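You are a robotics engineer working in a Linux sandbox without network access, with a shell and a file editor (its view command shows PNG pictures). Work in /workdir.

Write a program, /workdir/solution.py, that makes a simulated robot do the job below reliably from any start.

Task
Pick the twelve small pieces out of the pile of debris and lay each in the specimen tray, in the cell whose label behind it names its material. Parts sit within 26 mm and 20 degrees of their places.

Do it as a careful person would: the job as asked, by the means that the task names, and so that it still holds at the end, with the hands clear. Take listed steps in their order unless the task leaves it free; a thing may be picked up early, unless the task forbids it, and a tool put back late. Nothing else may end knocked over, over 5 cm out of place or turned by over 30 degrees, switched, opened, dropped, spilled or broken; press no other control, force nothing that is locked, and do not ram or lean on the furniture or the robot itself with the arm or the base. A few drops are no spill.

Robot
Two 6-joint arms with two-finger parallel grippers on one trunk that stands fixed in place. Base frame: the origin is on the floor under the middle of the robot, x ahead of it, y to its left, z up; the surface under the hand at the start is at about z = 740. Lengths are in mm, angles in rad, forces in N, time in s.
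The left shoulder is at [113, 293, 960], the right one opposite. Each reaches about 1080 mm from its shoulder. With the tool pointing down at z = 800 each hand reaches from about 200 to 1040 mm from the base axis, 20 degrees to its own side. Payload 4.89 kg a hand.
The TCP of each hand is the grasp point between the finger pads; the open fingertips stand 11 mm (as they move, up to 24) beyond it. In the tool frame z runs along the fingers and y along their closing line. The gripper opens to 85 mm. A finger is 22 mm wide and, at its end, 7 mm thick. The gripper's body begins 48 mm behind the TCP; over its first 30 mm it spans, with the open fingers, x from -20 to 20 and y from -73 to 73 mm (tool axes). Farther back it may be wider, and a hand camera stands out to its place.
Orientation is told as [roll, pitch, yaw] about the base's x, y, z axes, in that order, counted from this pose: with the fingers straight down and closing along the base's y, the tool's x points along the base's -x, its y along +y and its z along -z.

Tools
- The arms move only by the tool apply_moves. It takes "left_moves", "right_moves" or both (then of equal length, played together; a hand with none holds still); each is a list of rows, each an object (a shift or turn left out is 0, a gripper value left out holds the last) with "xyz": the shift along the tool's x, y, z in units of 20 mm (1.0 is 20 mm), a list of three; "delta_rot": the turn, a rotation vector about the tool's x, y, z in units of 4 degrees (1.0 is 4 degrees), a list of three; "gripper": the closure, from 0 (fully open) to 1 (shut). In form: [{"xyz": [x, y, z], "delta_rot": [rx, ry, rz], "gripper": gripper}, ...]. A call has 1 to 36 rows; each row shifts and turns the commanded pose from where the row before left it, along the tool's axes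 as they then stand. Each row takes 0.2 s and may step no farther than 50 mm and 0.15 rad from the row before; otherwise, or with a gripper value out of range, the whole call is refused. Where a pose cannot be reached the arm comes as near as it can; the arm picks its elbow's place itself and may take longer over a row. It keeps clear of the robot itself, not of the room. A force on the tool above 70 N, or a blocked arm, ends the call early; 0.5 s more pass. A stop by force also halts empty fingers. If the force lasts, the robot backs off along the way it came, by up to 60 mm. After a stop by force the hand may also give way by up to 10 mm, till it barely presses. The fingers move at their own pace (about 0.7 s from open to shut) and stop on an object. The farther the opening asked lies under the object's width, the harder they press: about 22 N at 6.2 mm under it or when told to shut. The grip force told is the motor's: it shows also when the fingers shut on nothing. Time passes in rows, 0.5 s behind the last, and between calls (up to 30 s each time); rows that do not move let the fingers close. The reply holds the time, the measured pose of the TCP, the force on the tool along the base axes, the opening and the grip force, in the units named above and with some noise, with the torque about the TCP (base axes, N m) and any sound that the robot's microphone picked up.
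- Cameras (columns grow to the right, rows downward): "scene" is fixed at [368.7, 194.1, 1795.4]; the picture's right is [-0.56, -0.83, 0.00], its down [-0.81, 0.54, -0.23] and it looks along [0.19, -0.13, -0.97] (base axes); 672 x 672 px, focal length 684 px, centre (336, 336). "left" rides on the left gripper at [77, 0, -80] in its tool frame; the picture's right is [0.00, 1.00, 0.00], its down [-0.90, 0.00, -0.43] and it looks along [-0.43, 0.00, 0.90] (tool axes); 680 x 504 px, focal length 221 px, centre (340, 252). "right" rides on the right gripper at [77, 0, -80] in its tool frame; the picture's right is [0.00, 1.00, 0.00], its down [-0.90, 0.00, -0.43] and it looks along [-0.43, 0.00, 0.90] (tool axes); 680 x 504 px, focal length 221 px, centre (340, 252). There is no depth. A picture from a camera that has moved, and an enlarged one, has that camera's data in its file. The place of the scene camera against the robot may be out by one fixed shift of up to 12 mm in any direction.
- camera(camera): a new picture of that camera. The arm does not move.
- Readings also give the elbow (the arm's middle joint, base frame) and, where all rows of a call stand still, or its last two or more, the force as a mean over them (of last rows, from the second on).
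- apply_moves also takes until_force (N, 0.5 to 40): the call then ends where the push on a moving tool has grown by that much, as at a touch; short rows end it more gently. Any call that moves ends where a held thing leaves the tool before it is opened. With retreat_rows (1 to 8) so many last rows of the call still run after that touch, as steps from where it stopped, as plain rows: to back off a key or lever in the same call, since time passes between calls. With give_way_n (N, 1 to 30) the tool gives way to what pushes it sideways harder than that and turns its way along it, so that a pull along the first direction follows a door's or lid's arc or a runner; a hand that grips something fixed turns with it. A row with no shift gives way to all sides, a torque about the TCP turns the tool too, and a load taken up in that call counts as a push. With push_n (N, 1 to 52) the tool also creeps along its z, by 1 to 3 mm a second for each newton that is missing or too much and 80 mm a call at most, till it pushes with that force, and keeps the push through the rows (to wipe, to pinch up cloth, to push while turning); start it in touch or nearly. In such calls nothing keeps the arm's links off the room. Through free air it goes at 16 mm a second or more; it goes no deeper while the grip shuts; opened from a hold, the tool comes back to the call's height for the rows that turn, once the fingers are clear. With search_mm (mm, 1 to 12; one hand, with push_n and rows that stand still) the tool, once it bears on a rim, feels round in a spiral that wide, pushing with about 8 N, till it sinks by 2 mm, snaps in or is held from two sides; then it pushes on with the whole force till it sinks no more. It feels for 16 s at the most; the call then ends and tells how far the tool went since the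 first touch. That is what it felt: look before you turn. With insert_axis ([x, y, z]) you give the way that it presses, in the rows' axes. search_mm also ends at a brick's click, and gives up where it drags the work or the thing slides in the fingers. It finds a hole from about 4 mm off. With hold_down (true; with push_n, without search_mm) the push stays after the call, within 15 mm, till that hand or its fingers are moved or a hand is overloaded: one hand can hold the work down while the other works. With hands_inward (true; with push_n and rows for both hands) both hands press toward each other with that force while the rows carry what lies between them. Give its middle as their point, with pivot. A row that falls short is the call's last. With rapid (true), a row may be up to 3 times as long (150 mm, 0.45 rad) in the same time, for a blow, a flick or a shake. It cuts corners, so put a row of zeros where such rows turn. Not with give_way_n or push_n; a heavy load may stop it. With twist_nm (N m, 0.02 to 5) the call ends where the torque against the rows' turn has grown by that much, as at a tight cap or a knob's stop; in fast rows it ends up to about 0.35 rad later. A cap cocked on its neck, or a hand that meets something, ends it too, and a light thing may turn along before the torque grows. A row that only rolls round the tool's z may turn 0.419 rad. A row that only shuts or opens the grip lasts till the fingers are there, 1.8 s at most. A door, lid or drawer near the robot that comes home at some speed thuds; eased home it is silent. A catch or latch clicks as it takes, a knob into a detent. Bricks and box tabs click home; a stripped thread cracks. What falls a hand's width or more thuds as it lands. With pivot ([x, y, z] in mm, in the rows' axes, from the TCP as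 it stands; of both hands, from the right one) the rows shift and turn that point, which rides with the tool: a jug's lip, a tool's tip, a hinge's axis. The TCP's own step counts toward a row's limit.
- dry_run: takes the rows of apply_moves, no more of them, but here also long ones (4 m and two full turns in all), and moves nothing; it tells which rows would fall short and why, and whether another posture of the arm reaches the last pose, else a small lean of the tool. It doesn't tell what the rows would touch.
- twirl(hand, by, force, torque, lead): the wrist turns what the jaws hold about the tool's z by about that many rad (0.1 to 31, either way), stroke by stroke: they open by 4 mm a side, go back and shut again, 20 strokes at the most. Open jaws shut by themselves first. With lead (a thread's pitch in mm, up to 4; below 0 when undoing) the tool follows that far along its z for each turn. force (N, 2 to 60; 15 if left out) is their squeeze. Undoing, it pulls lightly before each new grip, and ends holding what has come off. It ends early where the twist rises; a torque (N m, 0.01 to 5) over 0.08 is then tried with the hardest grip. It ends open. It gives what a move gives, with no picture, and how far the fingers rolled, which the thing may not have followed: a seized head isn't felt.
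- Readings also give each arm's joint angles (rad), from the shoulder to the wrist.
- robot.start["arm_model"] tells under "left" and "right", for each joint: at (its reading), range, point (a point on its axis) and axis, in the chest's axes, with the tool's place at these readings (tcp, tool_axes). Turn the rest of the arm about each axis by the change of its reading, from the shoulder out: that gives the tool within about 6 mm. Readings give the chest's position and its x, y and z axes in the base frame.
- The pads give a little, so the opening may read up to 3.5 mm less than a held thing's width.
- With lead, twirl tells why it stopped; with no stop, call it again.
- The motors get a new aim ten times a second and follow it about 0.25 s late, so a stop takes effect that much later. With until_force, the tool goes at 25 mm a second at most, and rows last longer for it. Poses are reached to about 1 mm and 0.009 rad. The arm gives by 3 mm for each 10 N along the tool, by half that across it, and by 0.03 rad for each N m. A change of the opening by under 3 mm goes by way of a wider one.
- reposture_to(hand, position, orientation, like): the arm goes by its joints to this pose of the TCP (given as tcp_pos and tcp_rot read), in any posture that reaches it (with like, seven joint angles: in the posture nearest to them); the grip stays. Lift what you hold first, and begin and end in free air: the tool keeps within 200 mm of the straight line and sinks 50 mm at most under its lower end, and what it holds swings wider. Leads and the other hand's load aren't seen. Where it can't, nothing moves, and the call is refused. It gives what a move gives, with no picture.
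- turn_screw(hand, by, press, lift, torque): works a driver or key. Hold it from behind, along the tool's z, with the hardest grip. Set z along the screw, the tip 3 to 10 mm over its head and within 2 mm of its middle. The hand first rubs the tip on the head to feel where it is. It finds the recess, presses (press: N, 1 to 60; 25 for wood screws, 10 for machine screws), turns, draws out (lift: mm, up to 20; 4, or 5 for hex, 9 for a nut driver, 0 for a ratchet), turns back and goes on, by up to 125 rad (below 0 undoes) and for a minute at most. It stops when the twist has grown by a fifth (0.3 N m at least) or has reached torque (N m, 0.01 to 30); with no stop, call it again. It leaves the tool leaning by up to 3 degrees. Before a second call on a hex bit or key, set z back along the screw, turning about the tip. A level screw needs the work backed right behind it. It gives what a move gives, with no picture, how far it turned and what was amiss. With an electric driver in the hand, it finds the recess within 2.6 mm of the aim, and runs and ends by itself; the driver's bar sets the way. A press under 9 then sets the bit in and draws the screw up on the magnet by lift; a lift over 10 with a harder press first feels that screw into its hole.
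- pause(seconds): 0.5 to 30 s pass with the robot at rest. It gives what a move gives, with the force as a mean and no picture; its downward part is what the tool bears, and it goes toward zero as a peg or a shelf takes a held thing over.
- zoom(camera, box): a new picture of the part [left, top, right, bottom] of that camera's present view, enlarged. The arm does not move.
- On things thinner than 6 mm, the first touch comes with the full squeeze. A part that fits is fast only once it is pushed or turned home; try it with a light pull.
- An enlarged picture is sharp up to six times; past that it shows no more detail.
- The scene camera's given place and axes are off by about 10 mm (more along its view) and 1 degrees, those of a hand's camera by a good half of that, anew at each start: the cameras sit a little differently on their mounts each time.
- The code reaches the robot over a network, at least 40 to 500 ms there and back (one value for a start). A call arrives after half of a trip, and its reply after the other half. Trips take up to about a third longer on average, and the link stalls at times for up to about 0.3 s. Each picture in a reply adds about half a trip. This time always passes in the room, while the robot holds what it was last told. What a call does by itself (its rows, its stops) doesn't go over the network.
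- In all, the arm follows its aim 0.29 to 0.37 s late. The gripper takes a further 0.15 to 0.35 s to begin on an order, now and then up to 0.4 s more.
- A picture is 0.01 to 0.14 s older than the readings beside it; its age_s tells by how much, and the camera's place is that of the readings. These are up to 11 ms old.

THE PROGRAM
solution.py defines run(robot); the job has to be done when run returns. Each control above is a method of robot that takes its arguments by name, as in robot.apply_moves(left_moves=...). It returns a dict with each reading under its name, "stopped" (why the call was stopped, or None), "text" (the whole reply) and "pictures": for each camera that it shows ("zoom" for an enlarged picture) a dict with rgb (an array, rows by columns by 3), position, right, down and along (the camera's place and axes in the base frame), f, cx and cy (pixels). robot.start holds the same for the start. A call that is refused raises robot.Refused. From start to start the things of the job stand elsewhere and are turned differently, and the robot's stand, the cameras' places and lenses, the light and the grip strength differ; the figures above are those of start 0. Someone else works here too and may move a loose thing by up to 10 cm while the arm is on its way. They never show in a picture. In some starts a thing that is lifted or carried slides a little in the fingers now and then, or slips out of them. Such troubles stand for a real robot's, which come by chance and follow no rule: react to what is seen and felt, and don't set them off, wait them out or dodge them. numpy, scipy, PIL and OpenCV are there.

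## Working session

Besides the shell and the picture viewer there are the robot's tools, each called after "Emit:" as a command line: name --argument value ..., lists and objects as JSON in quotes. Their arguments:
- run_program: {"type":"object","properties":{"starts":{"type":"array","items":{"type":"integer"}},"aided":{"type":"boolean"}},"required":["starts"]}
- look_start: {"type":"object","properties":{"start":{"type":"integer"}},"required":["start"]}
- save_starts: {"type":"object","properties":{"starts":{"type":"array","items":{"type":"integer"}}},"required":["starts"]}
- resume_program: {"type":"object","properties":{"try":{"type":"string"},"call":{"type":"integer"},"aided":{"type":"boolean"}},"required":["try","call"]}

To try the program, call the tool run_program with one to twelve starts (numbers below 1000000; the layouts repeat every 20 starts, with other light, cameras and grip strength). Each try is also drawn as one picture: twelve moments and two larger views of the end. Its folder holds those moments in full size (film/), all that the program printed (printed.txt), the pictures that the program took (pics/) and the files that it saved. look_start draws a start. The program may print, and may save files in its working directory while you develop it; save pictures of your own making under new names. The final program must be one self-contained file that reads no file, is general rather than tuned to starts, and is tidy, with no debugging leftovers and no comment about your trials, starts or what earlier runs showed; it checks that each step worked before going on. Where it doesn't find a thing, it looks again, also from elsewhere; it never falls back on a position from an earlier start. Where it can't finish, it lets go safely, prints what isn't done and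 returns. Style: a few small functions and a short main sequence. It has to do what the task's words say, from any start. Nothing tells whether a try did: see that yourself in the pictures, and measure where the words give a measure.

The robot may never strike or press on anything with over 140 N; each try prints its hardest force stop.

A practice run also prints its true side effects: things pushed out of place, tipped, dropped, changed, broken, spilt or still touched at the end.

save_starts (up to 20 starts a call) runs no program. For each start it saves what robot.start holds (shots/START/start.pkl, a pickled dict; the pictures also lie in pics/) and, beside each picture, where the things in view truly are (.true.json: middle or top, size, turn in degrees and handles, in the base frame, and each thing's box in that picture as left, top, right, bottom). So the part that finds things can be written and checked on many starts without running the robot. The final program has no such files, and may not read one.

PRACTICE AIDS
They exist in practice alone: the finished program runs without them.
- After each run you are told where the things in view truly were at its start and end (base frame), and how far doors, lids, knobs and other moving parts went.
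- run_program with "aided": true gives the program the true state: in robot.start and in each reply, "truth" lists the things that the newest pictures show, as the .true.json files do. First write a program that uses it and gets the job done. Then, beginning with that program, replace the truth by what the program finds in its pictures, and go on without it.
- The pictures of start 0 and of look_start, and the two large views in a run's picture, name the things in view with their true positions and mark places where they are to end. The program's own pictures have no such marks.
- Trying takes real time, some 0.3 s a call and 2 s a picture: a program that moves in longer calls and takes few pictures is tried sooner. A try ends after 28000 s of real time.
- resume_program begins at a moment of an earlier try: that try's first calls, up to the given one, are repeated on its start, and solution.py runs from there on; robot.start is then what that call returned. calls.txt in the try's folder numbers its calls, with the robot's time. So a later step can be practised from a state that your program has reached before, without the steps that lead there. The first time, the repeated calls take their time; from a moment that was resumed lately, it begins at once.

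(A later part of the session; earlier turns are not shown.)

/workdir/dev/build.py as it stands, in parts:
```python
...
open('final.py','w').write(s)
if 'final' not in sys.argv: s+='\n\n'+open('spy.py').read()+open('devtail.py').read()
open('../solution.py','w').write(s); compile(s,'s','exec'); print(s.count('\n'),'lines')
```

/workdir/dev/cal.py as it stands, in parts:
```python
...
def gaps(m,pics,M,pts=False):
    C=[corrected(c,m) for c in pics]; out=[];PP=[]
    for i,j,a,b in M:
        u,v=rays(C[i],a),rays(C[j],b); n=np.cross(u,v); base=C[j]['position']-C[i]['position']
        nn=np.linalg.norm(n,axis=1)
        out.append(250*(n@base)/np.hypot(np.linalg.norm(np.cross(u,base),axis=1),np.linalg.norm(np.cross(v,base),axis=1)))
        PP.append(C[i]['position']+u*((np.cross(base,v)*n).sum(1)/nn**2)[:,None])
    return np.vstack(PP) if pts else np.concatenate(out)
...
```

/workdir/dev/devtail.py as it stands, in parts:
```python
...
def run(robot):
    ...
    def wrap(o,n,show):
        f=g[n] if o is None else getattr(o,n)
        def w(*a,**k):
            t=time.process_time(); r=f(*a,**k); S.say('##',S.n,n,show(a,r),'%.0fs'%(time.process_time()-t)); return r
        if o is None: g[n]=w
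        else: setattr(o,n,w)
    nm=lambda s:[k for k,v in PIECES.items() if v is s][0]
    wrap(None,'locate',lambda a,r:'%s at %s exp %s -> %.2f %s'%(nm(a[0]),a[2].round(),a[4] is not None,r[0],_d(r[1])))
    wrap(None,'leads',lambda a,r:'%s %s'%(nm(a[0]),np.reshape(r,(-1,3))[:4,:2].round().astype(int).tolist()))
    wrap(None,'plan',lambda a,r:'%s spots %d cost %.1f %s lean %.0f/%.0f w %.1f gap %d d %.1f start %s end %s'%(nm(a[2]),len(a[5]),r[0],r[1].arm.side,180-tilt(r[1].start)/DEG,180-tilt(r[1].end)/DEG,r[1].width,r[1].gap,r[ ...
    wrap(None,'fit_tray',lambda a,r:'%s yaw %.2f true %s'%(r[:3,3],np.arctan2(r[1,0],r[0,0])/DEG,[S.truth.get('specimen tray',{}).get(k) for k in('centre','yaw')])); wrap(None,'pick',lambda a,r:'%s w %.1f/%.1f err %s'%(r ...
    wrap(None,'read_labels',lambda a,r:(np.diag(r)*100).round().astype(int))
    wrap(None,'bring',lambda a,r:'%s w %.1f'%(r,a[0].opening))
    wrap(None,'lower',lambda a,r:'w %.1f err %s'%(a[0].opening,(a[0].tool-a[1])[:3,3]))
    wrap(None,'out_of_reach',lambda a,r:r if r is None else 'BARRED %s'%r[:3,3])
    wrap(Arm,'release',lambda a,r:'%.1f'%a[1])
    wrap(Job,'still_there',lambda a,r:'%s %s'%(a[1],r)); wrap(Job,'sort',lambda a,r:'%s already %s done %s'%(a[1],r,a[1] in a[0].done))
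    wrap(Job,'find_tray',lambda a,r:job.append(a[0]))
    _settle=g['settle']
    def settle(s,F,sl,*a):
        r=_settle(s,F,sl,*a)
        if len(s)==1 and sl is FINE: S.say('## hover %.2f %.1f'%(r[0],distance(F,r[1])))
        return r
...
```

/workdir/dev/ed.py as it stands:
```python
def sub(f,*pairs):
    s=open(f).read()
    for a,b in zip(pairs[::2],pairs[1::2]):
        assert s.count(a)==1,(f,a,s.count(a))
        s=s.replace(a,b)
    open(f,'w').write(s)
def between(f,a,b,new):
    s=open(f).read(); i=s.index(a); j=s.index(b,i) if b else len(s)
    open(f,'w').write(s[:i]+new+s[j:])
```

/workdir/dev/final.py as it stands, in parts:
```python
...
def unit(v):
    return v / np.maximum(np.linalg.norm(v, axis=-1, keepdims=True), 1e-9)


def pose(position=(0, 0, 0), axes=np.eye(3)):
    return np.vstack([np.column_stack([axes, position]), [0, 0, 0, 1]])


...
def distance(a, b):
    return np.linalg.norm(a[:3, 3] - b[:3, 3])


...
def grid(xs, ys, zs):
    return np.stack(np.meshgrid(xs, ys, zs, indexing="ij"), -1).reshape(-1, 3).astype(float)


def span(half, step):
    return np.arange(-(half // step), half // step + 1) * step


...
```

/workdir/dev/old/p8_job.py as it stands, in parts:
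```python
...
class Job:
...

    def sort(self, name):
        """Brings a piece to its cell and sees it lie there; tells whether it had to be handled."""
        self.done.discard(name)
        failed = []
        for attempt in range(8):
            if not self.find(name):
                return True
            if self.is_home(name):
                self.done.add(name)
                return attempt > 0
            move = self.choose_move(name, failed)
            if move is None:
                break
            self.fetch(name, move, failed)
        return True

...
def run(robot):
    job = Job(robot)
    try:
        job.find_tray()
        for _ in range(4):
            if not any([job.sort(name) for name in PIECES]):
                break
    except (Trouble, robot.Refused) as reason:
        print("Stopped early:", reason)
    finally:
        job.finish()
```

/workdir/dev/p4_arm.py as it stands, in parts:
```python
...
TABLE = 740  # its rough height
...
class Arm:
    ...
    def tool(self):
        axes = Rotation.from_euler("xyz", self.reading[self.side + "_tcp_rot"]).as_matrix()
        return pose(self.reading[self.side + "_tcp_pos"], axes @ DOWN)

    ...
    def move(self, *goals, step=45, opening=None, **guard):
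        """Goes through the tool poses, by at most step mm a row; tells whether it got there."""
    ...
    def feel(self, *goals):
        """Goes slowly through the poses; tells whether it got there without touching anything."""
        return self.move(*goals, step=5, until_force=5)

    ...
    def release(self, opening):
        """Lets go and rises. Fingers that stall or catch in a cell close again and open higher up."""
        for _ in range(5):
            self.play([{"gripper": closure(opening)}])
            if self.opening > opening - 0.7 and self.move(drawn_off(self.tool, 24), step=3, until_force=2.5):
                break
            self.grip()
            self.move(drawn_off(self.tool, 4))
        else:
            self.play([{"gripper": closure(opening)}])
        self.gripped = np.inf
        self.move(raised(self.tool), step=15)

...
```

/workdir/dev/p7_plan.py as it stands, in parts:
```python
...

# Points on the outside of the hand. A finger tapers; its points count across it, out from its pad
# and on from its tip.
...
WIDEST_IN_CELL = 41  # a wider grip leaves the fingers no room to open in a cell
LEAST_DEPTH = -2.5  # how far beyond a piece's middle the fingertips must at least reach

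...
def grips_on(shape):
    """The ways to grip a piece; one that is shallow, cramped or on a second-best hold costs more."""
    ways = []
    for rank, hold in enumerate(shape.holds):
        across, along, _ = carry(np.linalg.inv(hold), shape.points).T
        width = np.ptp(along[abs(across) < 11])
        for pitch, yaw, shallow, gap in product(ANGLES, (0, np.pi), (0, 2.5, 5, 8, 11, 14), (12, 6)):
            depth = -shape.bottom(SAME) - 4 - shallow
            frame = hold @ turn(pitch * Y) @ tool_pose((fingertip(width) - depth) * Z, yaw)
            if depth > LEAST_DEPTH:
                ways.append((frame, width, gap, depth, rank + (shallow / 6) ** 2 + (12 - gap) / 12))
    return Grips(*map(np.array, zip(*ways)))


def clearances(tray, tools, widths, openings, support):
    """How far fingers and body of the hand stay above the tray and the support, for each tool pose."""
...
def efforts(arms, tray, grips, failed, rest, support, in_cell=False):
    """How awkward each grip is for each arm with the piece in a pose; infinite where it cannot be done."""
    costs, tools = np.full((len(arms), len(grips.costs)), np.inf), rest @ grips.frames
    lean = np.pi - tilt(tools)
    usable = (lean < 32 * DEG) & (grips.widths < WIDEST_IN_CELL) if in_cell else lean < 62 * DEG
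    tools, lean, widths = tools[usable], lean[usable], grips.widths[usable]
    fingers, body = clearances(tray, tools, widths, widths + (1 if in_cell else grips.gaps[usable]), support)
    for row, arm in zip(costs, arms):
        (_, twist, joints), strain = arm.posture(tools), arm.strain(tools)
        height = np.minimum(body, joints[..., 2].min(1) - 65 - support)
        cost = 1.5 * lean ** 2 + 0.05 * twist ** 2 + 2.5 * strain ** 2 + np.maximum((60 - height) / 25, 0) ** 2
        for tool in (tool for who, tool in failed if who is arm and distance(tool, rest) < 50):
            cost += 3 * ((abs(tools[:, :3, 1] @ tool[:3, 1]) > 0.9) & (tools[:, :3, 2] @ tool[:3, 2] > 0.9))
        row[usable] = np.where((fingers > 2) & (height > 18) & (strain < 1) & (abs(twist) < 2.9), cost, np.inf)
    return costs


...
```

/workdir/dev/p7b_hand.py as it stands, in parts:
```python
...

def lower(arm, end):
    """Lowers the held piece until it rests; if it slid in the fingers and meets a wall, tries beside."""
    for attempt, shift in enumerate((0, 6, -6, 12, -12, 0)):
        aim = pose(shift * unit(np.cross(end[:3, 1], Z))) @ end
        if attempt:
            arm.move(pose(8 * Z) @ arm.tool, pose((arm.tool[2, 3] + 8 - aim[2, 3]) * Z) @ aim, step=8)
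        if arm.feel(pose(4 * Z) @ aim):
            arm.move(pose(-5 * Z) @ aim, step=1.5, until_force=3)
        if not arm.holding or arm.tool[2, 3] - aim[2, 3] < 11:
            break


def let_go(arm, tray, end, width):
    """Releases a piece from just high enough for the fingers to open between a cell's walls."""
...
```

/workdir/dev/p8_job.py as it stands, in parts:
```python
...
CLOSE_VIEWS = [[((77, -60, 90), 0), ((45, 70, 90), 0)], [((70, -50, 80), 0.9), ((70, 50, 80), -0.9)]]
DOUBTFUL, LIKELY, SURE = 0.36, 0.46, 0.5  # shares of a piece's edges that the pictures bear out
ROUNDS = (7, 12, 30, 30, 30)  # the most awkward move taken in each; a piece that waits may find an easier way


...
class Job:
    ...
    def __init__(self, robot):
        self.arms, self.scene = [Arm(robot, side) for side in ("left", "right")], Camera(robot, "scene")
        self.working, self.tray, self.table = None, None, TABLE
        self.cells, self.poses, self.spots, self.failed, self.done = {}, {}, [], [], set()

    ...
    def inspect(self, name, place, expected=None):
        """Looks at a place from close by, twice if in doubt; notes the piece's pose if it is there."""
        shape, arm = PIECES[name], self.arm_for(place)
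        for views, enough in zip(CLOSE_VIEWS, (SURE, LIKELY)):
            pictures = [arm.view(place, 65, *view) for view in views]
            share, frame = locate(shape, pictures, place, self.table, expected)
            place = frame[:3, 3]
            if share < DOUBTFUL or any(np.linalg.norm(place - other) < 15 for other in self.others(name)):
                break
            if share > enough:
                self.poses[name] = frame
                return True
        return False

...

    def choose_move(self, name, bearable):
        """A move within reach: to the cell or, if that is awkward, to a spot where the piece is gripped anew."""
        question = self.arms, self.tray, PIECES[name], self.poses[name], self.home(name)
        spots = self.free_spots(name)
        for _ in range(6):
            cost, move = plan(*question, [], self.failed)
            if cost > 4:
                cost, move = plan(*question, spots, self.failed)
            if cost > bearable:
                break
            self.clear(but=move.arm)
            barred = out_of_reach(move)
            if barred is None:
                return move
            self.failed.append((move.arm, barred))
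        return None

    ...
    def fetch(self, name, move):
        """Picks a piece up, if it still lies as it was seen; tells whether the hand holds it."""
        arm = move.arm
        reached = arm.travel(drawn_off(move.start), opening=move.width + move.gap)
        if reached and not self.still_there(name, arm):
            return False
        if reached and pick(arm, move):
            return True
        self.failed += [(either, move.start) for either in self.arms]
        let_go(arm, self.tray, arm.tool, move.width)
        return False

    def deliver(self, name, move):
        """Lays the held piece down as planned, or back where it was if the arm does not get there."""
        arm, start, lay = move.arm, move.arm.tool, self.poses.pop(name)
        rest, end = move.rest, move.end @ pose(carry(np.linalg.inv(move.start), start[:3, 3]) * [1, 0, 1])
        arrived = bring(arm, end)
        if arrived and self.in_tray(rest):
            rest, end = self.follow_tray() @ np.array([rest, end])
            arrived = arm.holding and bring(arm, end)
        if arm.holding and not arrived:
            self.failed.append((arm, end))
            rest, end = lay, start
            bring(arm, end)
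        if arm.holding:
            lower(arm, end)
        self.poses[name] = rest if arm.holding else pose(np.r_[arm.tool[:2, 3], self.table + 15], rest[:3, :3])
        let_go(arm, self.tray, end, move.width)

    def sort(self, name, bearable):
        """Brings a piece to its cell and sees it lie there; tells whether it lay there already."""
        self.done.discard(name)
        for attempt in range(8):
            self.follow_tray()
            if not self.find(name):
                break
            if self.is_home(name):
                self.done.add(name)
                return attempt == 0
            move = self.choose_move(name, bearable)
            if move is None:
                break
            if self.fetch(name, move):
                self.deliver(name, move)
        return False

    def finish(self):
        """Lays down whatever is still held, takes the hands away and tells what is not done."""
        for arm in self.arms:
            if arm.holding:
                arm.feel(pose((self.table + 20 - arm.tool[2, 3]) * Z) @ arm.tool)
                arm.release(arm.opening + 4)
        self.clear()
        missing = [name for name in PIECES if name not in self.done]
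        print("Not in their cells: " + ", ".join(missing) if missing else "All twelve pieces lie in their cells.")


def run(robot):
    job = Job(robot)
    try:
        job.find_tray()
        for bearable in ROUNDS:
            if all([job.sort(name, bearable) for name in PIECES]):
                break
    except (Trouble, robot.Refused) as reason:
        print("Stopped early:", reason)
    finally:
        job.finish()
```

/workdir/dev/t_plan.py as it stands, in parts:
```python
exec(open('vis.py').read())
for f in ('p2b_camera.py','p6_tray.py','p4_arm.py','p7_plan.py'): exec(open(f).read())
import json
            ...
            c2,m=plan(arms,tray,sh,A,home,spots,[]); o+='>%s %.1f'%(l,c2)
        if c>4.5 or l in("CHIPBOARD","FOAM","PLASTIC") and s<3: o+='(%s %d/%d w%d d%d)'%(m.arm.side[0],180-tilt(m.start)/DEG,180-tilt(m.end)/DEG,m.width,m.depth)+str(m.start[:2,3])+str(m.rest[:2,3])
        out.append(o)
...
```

View /workdir/dev/a.png

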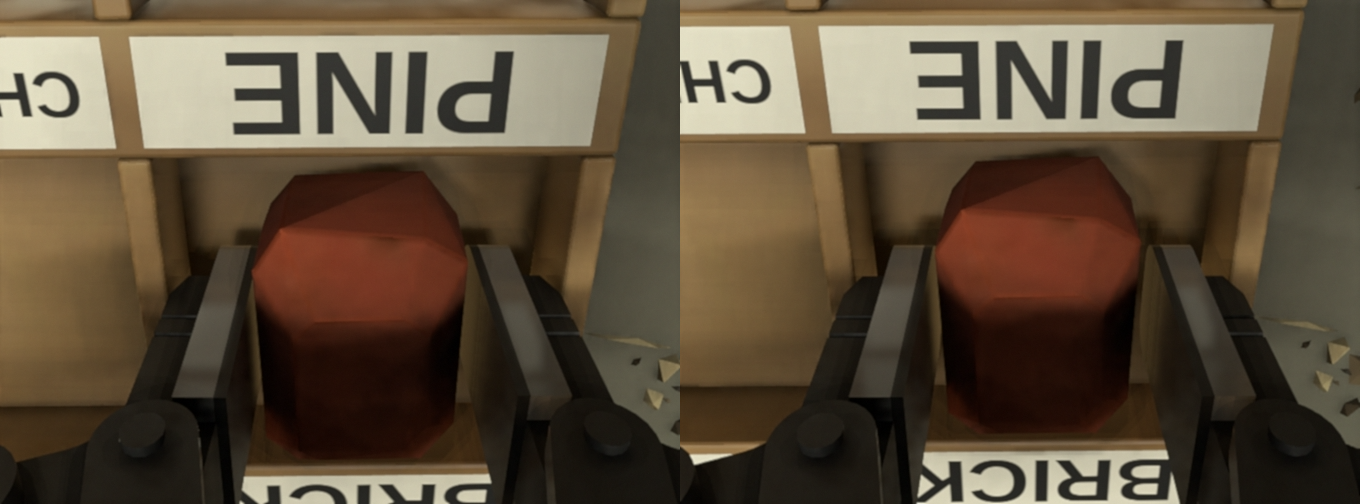

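```bash
cd /workdir/dev; python - <<'EOF'
from ed import *
between('p7_plan.py','# Points on the outside','BODY =','''# Points on the outside of the hand. A finger's count across it, out from its pad and on from its tip;
# a little way up, it has a rib on its back.
FINGER = np.r_[grid(span(11, 5.5), [0, 4, 7.5], [0]), grid([-10, 0, 10], [10, 13], [-7.5, -16, -25])]
''')
sub('p7_plan.py','''"""The ways to grip a piece; one that is shallow, cramped or on a second-best hold costs more."""''','''"""The ways to grip a piece; one that is shallow, cramped or on a second-best hold costs more."""''',
'(0, 2.5, 5, 8, 11, 14)','(0, 2.5, 5, 6.5, 9, 11, 13.5)',
'''                ways.append((frame, width, gap, depth, rank + (shallow / 6) ** 2 + (12 - gap) / 12))
''','''                cost = rank + (max(0, 6 - depth) / 5) ** 2 + shallow / 50 + (12 - gap) / 12
                ways.append((frame, width, gap, depth, cost))
''',
'widths + (1 if in_cell else grips.gaps[usable]), support)\n','''widths + (SLACK if in_cell else grips.gaps[usable]), support)
    drop = in_cell * np.clip(1 - fingers, 0, 4)  # a piece may be let go a little above a cell's floor
''',
'''        cost = 1.5 * lean ** 2 + 0.05 * twist ** 2 + 2.5 * strain ** 2 + np.maximum((60 - height) / 25, 0) ** 2
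''','''        cost = (1.5 * lean ** 2 + 0.05 * twist ** 2 + 2.5 * strain ** 2 + (drop / 4) ** 2
                + np.maximum((60 - height) / 25, 0) ** 2)
''',
'''        row[usable] = np.where((fingers > 2) & (height > 18) & (strain < 1) & (abs(twist) < 2.9), cost, np.inf)
''','''        able = (fingers > (-3 if in_cell else 2)) & (height > 18) & (strain < 1) & (abs(twist) < 2.9)
        row[usable] = np.where(able, cost, np.inf)
''',
'''LEAST_DEPTH = -2.5''','''SLACK = 4  # how far the fingers open to let go
LEAST_DEPTH = -2.5''')
between('p7b_hand.py','def lower(',None,'''def lower(arm, tray, end, opening):
    """Lowers the held piece until it rests, but no farther than leaves the fingers room to open."""
    tools = np.array([pose(lift * Z) @ end for lift in range(-3, 9)])
    openings = np.full(len(tools), opening)
    lowest = tools[(clearances(tray, tools, openings, openings, 0)[0] > 0.5).argmax()]
    for attempt, shift in enumerate((0, 6, -6, 12, -12, 0)):  # a piece that slid in the fingers may meet a wall
        aim = pose(shift * unit(np.cross(end[:3, 1], Z))) @ lowest
        if attempt:
            arm.move(pose(8 * Z) @ arm.tool, pose((arm.tool[2, 3] + 8 - aim[2, 3]) * Z) @ aim, step=8)
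        if arm.feel(pose(7 * Z) @ aim):
            arm.move(aim, step=1.5, until_force=3)
        if not arm.holding or arm.tool[2, 3] - end[2, 3] < 11:
            break
''')
sub('p4_arm.py','opening - 0.7 and','opening - 1 and')
sub('p8_job.py','        let_go(arm, self.tray, arm.tool, move.width)\n','        arm.release(move.width + move.gap)\n',
'''        if arm.holding:
            lower(arm, end)
''','''        opening = max(arm.opening, move.width - 1) + SLACK
        if arm.holding:
            lower(arm, self.tray, end, opening)
''','let_go(arm, self.tray, end, move.width)','arm.release(opening)','arm.release(arm.opening + 4)','arm.release(arm.opening + SLACK)',
'''DOUBTFUL, LIKELY, SURE = 0.36, 0.46, 0.5  # shares of a piece's edges that the pictures bear out
ROUNDS = (7, 12, 30, 30, 30)  # the most awkward move taken in each; a piece that waits may find an easier way
''','''DOUBTFUL, SURE = 0.36, 0.5  # shares of a piece's edges that the pictures bear out
# A piece that waits for a later round has fewer look-alikes and more free spots about it, so the
# first rounds take only easy moves and clear sightings.
Round = namedtuple("Round", "bearable likely")
ROUNDS = [Round(7, 0.47), Round(12, 0.44), *3 * [Round(30, 0.41)]]
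''','self.working, self.tray, self.table = None, None, TABLE','self.round, self.working, self.tray, self.table = ROUNDS[0], None, None, TABLE',
'zip(CLOSE_VIEWS, (SURE, LIKELY))','zip(CLOSE_VIEWS, (SURE, self.round.likely))',
'            if share > enough:\n','            if share > enough or expected is not None and distance(frame, expected) < 8:\n',
'def choose_move(self, name, bearable):','def choose_move(self, name):','cost > bearable','cost > self.round.bearable',
'def sort(self, name, bearable):','def sort(self, name):','self.choose_move(name, bearable)','self.choose_move(name)',
'for bearable in ROUNDS:','for job.round in ROUNDS:','job.sort(name, bearable)','job.sort(name)')
sub('devtail.py',"(a[0].tool-a[1])[:3,3]))\n    wrap(None,'out","(a[0].tool-a[2])[:3,3]))\n    wrap(None,'out")
EOF
sed -i 's/if c>4.5 or l in("CHIPBOARD","FOAM","PLASTIC") and s<3: o+=/if c>4.5 or s==5: o+=/' t_plan.py
export OMP_NUM_THREADS=1 OPENBLAS_NUM_THREADS=1; (python t_plan.py 0 1 2 3 4 5 6 7 8 9 > o0.txt 2>&1 & python t_plan.py 10 11 12 13 14 15 16 17 18 19 > o1.txt 2>&1; wait); cat o0.txt o1.txt | sed 's/\[[^]]*\]//g'; python build.py
```

```text
0  0.3 0.5 1.3 1.2 0.6 0.9 0.4 3.1 0.5 0.9 0.2 1.2 3s
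1  0.3 3.2 3.3 1.4 0.7 1.7 0.6 4.3>CHIPBOARD 4.3 0.5 0.8 0.8 6.1>STEEL 4.3(l 15/15 w30 d2) 7s
2  0.7 0.1 4.4>ASPHALT 4.4 1.2 0.9 inf>FOAM 5.1(l 30/30 w47 d9) inf>PINE 9.4(l 60/30 w51 d3) 3.9 0.5 0.9 1.3 inf>STEEL 5.9(l 15/15 w30 d2) 12s
3  3.1 0.2 1.1 1.2 0.9 1.3 0.5 1.7 0.5 0.8 0.2 1.4 3s
4  1.1 0.6 4.2>ASPHALT 4.2 1.3 0.7 4.0>FOAM 4.0 0.4 inf>CHIPBOARD 6.7(r 30/30 w45 d0) 0.5 0.8 1.0 inf>STEEL 5.5(l 15/15 w30 d2) 13s
5  0.2(r 0/0 w31 d6) 0.1(l 0/0 w34 d6) 0.3(r 0/0 w33 d4) 1.1(l 0/0 w33 d2) 0.7(l 0/0 w31 d2) 0.2(l 0/0 w36 d7) 0.3(l 0/0 w26 d8) 1.0(r 0/0 w36 d3) 0.5(r 0/0 w40 d3) 0.8(r 0/0 w22 d4) 0.2(r 0/0 w34 d5) 0.1(l 0/0 w30 d5) 2s
6  0.3 0.3 0.3 1.8 1.5 2.9 0.1 1.0 0.8 0.8 0.2 0.8 3s
7  0.9 0.1 1.5 1.2 0.6 0.5 0.3 2.2 0.5 0.8 0.2 1.3 2s
8  0.5 0.6 inf>ASPHALT 5.2(r 30/30 w42 d4) 1.1 0.6 3.3 0.7 3.7 0.5 0.8 1.1 4.3>STEEL 4.3 7s
9  0.4 0.2 3.5 3.0 0.8 4.0>FOAM 4.0 0.0 inf>CHIPBOARD 6.1(r 30/30 w36 d0) 0.5 0.9 0.9 inf>STEEL 6.9(l 29/30 w30 d0) 9s
10  1.7 0.4 0.3 2.6 1.9 1.4 0.0 1.3 2.9 1.3 0.9 0.4 3s
11  1.8 1.2 3.6 1.3 0.8 inf>FOAM 4.7(l 30/30 w36 d7) 2.3 4.7>CHIPBOARD 4.7(r 15/15 w36 d0) 0.5 0.8 0.2 inf>STEEL 5.1(l 15/15 w30 d2) 10s
12  0.3 0.1 1.4 1.2 0.7 inf>FOAM 4.0(l 30/30 w36 d9) 0.8 3.5 0.5 1.1 0.8 2.0 6s
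13  1.7 0.7 3.2 1.6 0.6 2.5 0.1 3.6 0.5 0.9 1.3 6.1>STEEL 3.6(l 0/0 w30 d5) 5s
14  0.2 1.2 1.7 1.4 0.9 2.9 2.1 inf>CHIPBOARD 6.2(r 30/30 w36 d0) 0.5 0.7 0.9 2.5 4s
15  0.5 0.2 0.6 1.1 0.7 0.4 0.0 1.2 0.5 0.9 0.2 0.1 3s
16  1.5 1.0 1.3 1.2 0.7 3.8 0.4 4.0>CHIPBOARD 4.0 0.5 0.9 0.2 1.8 4s
17  2.0 2.9 5.3>ASPHALT 4.8(r 30/30 w33 d4) 1.1 0.9 2.4 1.3 inf>CHIPBOARD 5.9(r 15/15 w36 d3) 0.5 0.8 0.2 4.4>STEEL 4.4 10s
18  0.4 0.2 0.7 1.2 0.9 1.6 0.3 2.8 1.5 0.9 0.2 0.4 2s
19  0.4 0.5 1.6 2.2 0.7 2.2 0.2 1.4 0.5 0.8 0.2 2.3 2s
1140 lines
```

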